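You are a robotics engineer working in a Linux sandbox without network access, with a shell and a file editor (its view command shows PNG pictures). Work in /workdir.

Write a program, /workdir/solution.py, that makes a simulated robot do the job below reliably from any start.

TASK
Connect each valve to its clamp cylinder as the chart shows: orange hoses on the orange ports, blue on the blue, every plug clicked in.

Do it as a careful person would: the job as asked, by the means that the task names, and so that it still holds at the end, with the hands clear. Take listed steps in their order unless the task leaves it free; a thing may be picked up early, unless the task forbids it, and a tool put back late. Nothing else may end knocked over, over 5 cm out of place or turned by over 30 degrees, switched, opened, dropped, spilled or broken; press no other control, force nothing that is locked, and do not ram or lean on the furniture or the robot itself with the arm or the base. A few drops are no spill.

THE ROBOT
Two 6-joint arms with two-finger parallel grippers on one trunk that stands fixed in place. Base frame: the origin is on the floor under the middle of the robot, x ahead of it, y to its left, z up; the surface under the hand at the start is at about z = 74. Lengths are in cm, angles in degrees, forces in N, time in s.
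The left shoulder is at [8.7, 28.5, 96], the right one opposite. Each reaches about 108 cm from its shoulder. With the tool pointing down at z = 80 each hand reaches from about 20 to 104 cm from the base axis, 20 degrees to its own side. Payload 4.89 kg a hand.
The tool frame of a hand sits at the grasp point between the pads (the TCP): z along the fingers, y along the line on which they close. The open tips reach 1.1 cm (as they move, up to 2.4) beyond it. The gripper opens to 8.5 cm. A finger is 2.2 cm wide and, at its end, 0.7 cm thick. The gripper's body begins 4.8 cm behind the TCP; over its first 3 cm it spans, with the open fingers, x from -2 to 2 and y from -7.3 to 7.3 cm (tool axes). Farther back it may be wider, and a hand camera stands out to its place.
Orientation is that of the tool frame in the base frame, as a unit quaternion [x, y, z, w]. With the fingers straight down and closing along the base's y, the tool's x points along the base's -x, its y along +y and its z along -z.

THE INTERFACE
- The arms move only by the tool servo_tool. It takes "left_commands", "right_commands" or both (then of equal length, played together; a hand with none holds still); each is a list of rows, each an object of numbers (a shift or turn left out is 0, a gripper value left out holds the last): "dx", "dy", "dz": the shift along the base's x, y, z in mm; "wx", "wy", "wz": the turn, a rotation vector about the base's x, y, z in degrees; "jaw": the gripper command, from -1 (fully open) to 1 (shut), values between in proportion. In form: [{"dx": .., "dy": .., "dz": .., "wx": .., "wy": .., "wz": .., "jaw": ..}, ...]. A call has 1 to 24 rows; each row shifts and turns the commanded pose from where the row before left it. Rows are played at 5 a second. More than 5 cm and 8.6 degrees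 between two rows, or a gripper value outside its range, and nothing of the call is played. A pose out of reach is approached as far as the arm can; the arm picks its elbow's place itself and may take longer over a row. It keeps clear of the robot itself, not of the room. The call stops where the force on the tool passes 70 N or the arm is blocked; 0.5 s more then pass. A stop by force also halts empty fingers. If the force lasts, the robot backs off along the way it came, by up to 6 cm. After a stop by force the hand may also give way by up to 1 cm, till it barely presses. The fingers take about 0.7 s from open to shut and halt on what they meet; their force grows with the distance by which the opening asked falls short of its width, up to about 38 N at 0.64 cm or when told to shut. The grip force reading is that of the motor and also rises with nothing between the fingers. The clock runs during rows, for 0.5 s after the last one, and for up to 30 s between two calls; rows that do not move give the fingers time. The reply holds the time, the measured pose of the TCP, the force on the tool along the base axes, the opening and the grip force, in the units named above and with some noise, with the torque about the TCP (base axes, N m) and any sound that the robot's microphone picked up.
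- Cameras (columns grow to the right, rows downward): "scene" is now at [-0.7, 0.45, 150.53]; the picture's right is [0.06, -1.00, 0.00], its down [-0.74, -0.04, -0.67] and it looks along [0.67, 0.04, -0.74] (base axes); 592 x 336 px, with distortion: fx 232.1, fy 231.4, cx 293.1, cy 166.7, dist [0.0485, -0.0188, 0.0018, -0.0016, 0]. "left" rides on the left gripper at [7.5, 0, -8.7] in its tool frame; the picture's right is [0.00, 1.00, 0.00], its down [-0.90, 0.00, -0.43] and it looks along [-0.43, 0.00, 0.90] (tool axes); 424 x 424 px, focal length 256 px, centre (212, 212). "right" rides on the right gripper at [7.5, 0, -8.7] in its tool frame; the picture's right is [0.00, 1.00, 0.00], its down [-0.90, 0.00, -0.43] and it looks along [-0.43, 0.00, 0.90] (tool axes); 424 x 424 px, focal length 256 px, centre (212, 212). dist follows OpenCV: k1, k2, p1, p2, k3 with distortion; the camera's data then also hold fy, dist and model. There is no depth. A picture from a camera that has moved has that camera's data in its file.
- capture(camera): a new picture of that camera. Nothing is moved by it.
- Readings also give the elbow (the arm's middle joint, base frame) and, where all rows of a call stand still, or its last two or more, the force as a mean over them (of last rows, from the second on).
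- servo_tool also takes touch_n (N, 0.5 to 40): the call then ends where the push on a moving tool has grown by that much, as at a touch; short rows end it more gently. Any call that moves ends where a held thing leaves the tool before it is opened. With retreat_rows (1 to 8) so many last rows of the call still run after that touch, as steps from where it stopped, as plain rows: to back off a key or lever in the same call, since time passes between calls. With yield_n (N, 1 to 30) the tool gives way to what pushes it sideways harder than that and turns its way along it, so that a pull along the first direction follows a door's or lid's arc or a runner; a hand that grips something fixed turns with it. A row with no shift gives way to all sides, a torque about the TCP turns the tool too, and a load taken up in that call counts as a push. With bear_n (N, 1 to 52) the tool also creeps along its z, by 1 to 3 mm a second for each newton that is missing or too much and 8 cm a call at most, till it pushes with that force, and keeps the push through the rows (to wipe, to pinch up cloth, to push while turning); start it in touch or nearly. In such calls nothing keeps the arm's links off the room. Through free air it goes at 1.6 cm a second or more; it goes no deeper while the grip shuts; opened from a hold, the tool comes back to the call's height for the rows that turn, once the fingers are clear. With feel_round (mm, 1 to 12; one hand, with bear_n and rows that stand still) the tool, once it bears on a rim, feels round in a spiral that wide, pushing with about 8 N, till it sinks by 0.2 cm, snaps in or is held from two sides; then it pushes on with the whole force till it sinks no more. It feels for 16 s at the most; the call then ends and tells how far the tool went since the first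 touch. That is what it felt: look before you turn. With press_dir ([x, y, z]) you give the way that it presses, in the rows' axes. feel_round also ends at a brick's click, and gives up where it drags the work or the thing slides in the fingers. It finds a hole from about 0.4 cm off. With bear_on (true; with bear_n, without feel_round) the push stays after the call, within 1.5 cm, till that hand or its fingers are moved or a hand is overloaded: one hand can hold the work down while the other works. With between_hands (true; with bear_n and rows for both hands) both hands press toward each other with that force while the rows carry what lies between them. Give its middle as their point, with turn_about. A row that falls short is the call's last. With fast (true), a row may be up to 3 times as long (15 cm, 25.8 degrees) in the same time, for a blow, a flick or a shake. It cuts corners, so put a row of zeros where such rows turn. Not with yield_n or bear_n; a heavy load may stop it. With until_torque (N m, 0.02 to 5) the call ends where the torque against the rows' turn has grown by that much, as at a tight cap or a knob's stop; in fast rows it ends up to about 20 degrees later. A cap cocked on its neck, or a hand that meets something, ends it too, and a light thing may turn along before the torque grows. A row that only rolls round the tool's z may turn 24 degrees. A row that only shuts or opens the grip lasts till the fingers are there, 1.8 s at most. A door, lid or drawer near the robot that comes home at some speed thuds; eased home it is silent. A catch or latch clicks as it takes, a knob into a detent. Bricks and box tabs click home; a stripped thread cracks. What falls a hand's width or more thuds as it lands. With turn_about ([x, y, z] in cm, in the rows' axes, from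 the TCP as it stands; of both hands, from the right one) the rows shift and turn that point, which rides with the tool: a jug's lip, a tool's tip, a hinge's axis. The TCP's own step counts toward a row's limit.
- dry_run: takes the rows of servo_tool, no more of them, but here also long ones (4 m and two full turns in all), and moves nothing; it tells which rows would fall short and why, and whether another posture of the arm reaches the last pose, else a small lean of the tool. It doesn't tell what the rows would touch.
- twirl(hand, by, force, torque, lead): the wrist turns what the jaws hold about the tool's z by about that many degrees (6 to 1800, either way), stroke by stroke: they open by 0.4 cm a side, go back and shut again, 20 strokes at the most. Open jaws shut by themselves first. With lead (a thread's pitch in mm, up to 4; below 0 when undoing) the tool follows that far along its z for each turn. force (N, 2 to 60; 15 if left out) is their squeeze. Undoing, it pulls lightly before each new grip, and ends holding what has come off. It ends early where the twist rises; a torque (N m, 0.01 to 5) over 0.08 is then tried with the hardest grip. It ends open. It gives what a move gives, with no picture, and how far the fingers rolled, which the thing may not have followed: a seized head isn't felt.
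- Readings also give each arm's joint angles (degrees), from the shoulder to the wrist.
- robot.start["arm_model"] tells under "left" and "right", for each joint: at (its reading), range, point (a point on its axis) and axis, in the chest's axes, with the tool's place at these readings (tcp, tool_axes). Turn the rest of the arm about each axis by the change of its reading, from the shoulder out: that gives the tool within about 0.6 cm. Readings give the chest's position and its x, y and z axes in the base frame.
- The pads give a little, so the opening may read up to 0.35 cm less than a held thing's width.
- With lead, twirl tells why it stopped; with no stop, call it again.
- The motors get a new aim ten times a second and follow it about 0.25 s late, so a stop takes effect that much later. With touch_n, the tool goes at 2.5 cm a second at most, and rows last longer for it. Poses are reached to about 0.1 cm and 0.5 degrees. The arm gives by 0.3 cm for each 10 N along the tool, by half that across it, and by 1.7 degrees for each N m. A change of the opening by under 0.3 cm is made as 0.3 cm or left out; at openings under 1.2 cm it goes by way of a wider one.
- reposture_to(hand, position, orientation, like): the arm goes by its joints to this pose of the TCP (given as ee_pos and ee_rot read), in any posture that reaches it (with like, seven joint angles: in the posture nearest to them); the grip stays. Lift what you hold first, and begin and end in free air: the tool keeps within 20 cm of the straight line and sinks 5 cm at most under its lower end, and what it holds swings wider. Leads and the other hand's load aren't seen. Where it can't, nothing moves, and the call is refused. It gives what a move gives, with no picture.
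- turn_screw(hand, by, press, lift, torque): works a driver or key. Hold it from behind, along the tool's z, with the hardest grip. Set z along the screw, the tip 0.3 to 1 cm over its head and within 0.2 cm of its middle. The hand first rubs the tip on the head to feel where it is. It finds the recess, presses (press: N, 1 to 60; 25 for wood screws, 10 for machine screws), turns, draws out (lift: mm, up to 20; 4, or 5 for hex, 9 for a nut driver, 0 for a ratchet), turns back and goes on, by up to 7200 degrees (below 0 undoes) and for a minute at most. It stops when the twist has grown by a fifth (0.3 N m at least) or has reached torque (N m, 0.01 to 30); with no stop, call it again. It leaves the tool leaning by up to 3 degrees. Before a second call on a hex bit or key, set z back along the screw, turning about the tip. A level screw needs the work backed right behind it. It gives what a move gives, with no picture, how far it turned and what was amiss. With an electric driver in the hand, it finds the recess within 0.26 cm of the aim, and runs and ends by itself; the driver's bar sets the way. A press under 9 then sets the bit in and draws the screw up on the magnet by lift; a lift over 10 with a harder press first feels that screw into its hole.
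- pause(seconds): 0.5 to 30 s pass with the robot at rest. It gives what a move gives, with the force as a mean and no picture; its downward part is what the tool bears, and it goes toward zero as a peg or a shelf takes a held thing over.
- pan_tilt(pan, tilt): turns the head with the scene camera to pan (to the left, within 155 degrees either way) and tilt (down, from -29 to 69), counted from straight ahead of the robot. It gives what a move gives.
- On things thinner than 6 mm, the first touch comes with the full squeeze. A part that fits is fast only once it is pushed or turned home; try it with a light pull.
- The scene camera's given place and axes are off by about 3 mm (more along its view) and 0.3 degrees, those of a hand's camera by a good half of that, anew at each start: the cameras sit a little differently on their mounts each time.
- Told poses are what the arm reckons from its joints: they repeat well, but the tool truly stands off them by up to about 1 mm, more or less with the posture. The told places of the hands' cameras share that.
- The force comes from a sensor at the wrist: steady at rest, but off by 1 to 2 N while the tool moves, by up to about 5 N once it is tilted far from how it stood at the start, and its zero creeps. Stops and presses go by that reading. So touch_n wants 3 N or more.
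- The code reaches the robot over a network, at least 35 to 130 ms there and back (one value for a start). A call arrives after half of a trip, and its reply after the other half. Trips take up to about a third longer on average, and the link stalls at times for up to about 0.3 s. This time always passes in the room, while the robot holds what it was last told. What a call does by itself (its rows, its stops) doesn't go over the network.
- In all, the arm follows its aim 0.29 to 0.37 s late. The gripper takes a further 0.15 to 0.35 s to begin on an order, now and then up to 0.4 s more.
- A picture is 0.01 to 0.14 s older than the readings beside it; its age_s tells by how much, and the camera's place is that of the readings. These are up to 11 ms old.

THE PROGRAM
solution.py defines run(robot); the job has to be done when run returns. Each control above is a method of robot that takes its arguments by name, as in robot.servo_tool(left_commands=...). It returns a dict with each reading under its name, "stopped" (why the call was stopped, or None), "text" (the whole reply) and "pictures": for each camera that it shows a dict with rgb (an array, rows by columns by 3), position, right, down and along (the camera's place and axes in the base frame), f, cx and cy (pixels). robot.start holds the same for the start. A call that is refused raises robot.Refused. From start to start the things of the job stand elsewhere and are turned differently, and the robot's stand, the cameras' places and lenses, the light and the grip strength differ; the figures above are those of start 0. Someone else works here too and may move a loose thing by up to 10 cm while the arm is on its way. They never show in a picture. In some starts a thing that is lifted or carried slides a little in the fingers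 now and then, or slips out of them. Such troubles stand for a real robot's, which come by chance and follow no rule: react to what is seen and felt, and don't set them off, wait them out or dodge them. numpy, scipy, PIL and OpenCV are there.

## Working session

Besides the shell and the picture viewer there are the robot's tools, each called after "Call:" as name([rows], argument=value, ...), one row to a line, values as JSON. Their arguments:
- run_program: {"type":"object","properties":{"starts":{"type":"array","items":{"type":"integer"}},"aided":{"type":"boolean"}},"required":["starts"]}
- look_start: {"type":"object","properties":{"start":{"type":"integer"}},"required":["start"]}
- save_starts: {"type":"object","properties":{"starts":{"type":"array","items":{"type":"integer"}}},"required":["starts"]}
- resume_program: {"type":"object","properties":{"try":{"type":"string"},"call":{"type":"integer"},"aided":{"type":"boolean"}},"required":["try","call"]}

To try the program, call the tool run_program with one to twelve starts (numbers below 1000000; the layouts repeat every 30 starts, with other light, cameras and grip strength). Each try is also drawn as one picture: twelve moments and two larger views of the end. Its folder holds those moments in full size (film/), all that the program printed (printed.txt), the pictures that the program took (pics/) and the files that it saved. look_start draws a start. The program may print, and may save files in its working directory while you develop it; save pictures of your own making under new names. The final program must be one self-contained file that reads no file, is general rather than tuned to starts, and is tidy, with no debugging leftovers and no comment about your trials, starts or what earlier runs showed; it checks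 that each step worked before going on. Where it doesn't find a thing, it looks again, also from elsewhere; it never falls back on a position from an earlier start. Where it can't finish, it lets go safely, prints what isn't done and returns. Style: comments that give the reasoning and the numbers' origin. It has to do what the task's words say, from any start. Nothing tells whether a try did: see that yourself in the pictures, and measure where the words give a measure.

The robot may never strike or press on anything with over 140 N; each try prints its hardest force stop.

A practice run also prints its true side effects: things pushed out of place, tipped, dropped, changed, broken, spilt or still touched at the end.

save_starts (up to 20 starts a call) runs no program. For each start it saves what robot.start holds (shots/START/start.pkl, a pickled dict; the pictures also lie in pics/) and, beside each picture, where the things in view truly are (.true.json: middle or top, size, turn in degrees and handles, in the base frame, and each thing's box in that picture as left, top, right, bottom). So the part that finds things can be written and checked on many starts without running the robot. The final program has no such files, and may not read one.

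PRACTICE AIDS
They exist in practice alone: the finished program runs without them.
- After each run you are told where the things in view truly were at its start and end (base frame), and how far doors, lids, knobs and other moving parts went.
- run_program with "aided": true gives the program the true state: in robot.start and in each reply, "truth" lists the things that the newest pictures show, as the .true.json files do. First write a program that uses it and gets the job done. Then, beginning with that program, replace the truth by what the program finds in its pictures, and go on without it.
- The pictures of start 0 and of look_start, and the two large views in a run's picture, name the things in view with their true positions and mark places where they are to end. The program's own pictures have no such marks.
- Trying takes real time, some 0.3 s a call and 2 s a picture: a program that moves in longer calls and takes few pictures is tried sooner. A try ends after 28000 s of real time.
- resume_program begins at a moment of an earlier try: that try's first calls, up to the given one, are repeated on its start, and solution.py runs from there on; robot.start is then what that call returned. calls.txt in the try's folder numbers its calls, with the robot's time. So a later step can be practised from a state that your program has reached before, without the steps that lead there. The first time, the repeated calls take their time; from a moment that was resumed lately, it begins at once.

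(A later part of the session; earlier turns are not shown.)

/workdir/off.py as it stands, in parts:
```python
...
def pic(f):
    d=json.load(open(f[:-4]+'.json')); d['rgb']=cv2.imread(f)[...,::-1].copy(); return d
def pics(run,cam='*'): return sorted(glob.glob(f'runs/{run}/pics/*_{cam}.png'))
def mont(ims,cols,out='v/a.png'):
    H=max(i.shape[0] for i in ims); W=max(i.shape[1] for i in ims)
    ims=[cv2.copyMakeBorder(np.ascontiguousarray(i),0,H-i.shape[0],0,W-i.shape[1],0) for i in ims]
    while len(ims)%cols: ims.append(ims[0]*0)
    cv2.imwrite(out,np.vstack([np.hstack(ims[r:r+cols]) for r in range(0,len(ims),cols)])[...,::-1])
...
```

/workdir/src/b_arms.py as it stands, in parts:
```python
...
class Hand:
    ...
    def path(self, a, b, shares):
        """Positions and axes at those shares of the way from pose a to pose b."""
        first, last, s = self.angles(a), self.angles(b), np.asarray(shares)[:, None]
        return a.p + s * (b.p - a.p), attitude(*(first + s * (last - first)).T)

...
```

View /workdir/v/a.png

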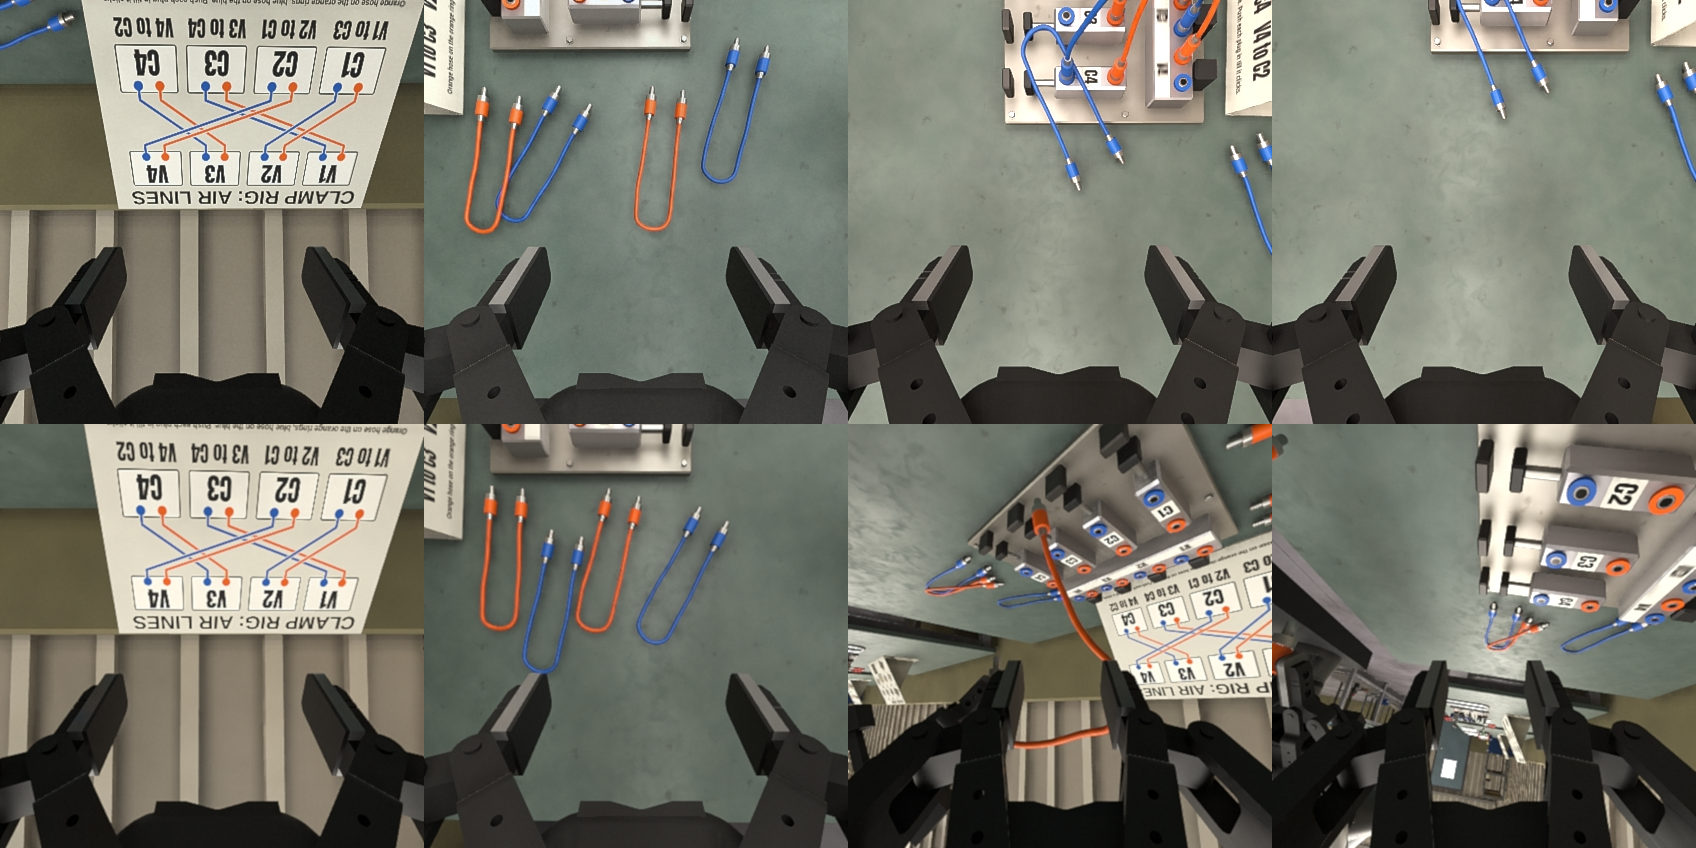

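```bash
cd /workdir; cat > /tmp/a.py <<'E'
import sys; sys.path.insert(0,'/workdir')
from off import *
ims=[pic(pics(f'013_start{s}','right')[1])['rgb'][:300] for s in S]
ims=[cv2.resize(i,None,fx=.8,fy=.8,interpolation=cv2.INTER_AREA) for i in ims]
mont(ims,4)
E
python3 /tmp/a.py; ls shots | wc -l; cat runs/023_start9/printed.txt | head -12; cat runs/021_start9/printed.txt | head -12
```

```text
30
[58.18, -22.11, 96.39] [0.0, 0.933, -0.001, 0.359] 1.6
[44.7 -4.4 74.8] [0.57 0.82 0.01] [ 0.6  1.9 -0.4] [[40.8, -14.1, 74.4], [45.3, -3.8, 74.8], [49.0, -6.5, 74.8]]
[43.  -6.9 84.8] [0.57 0.82 0.01] [ 0.9  2.5 -2. ] [[38.8, -16.6, 80.8], [43.5, -6.3, 84.8], [47.1, -9.9, 75.1]]
[ 53.2 -15.2  89.5] [-0.33  0.63 -0.7 ] [-0.8  0.4 -0.6] [[60.0, -23.7, 89.2], [53.0, -14.7, 88.9], [57.0, -20.7, 76.3]]
[ 65.4 -22.   95.2] [ 0.  0. -1.] [-0.4  1.8 -2.2] [[67.1, -14.7, 99.9], [65.4, -22.0, 94.5], [66.5, -14.2, 85.8]]
[ 52.5 -16.   95.2] [ 0. -0. -1.] [1.3 1.5 0.5] [[45.2, -13.9, 99.3], [52.5, -16.1, 94.4], [45.2, -14.2, 85.2]]
```

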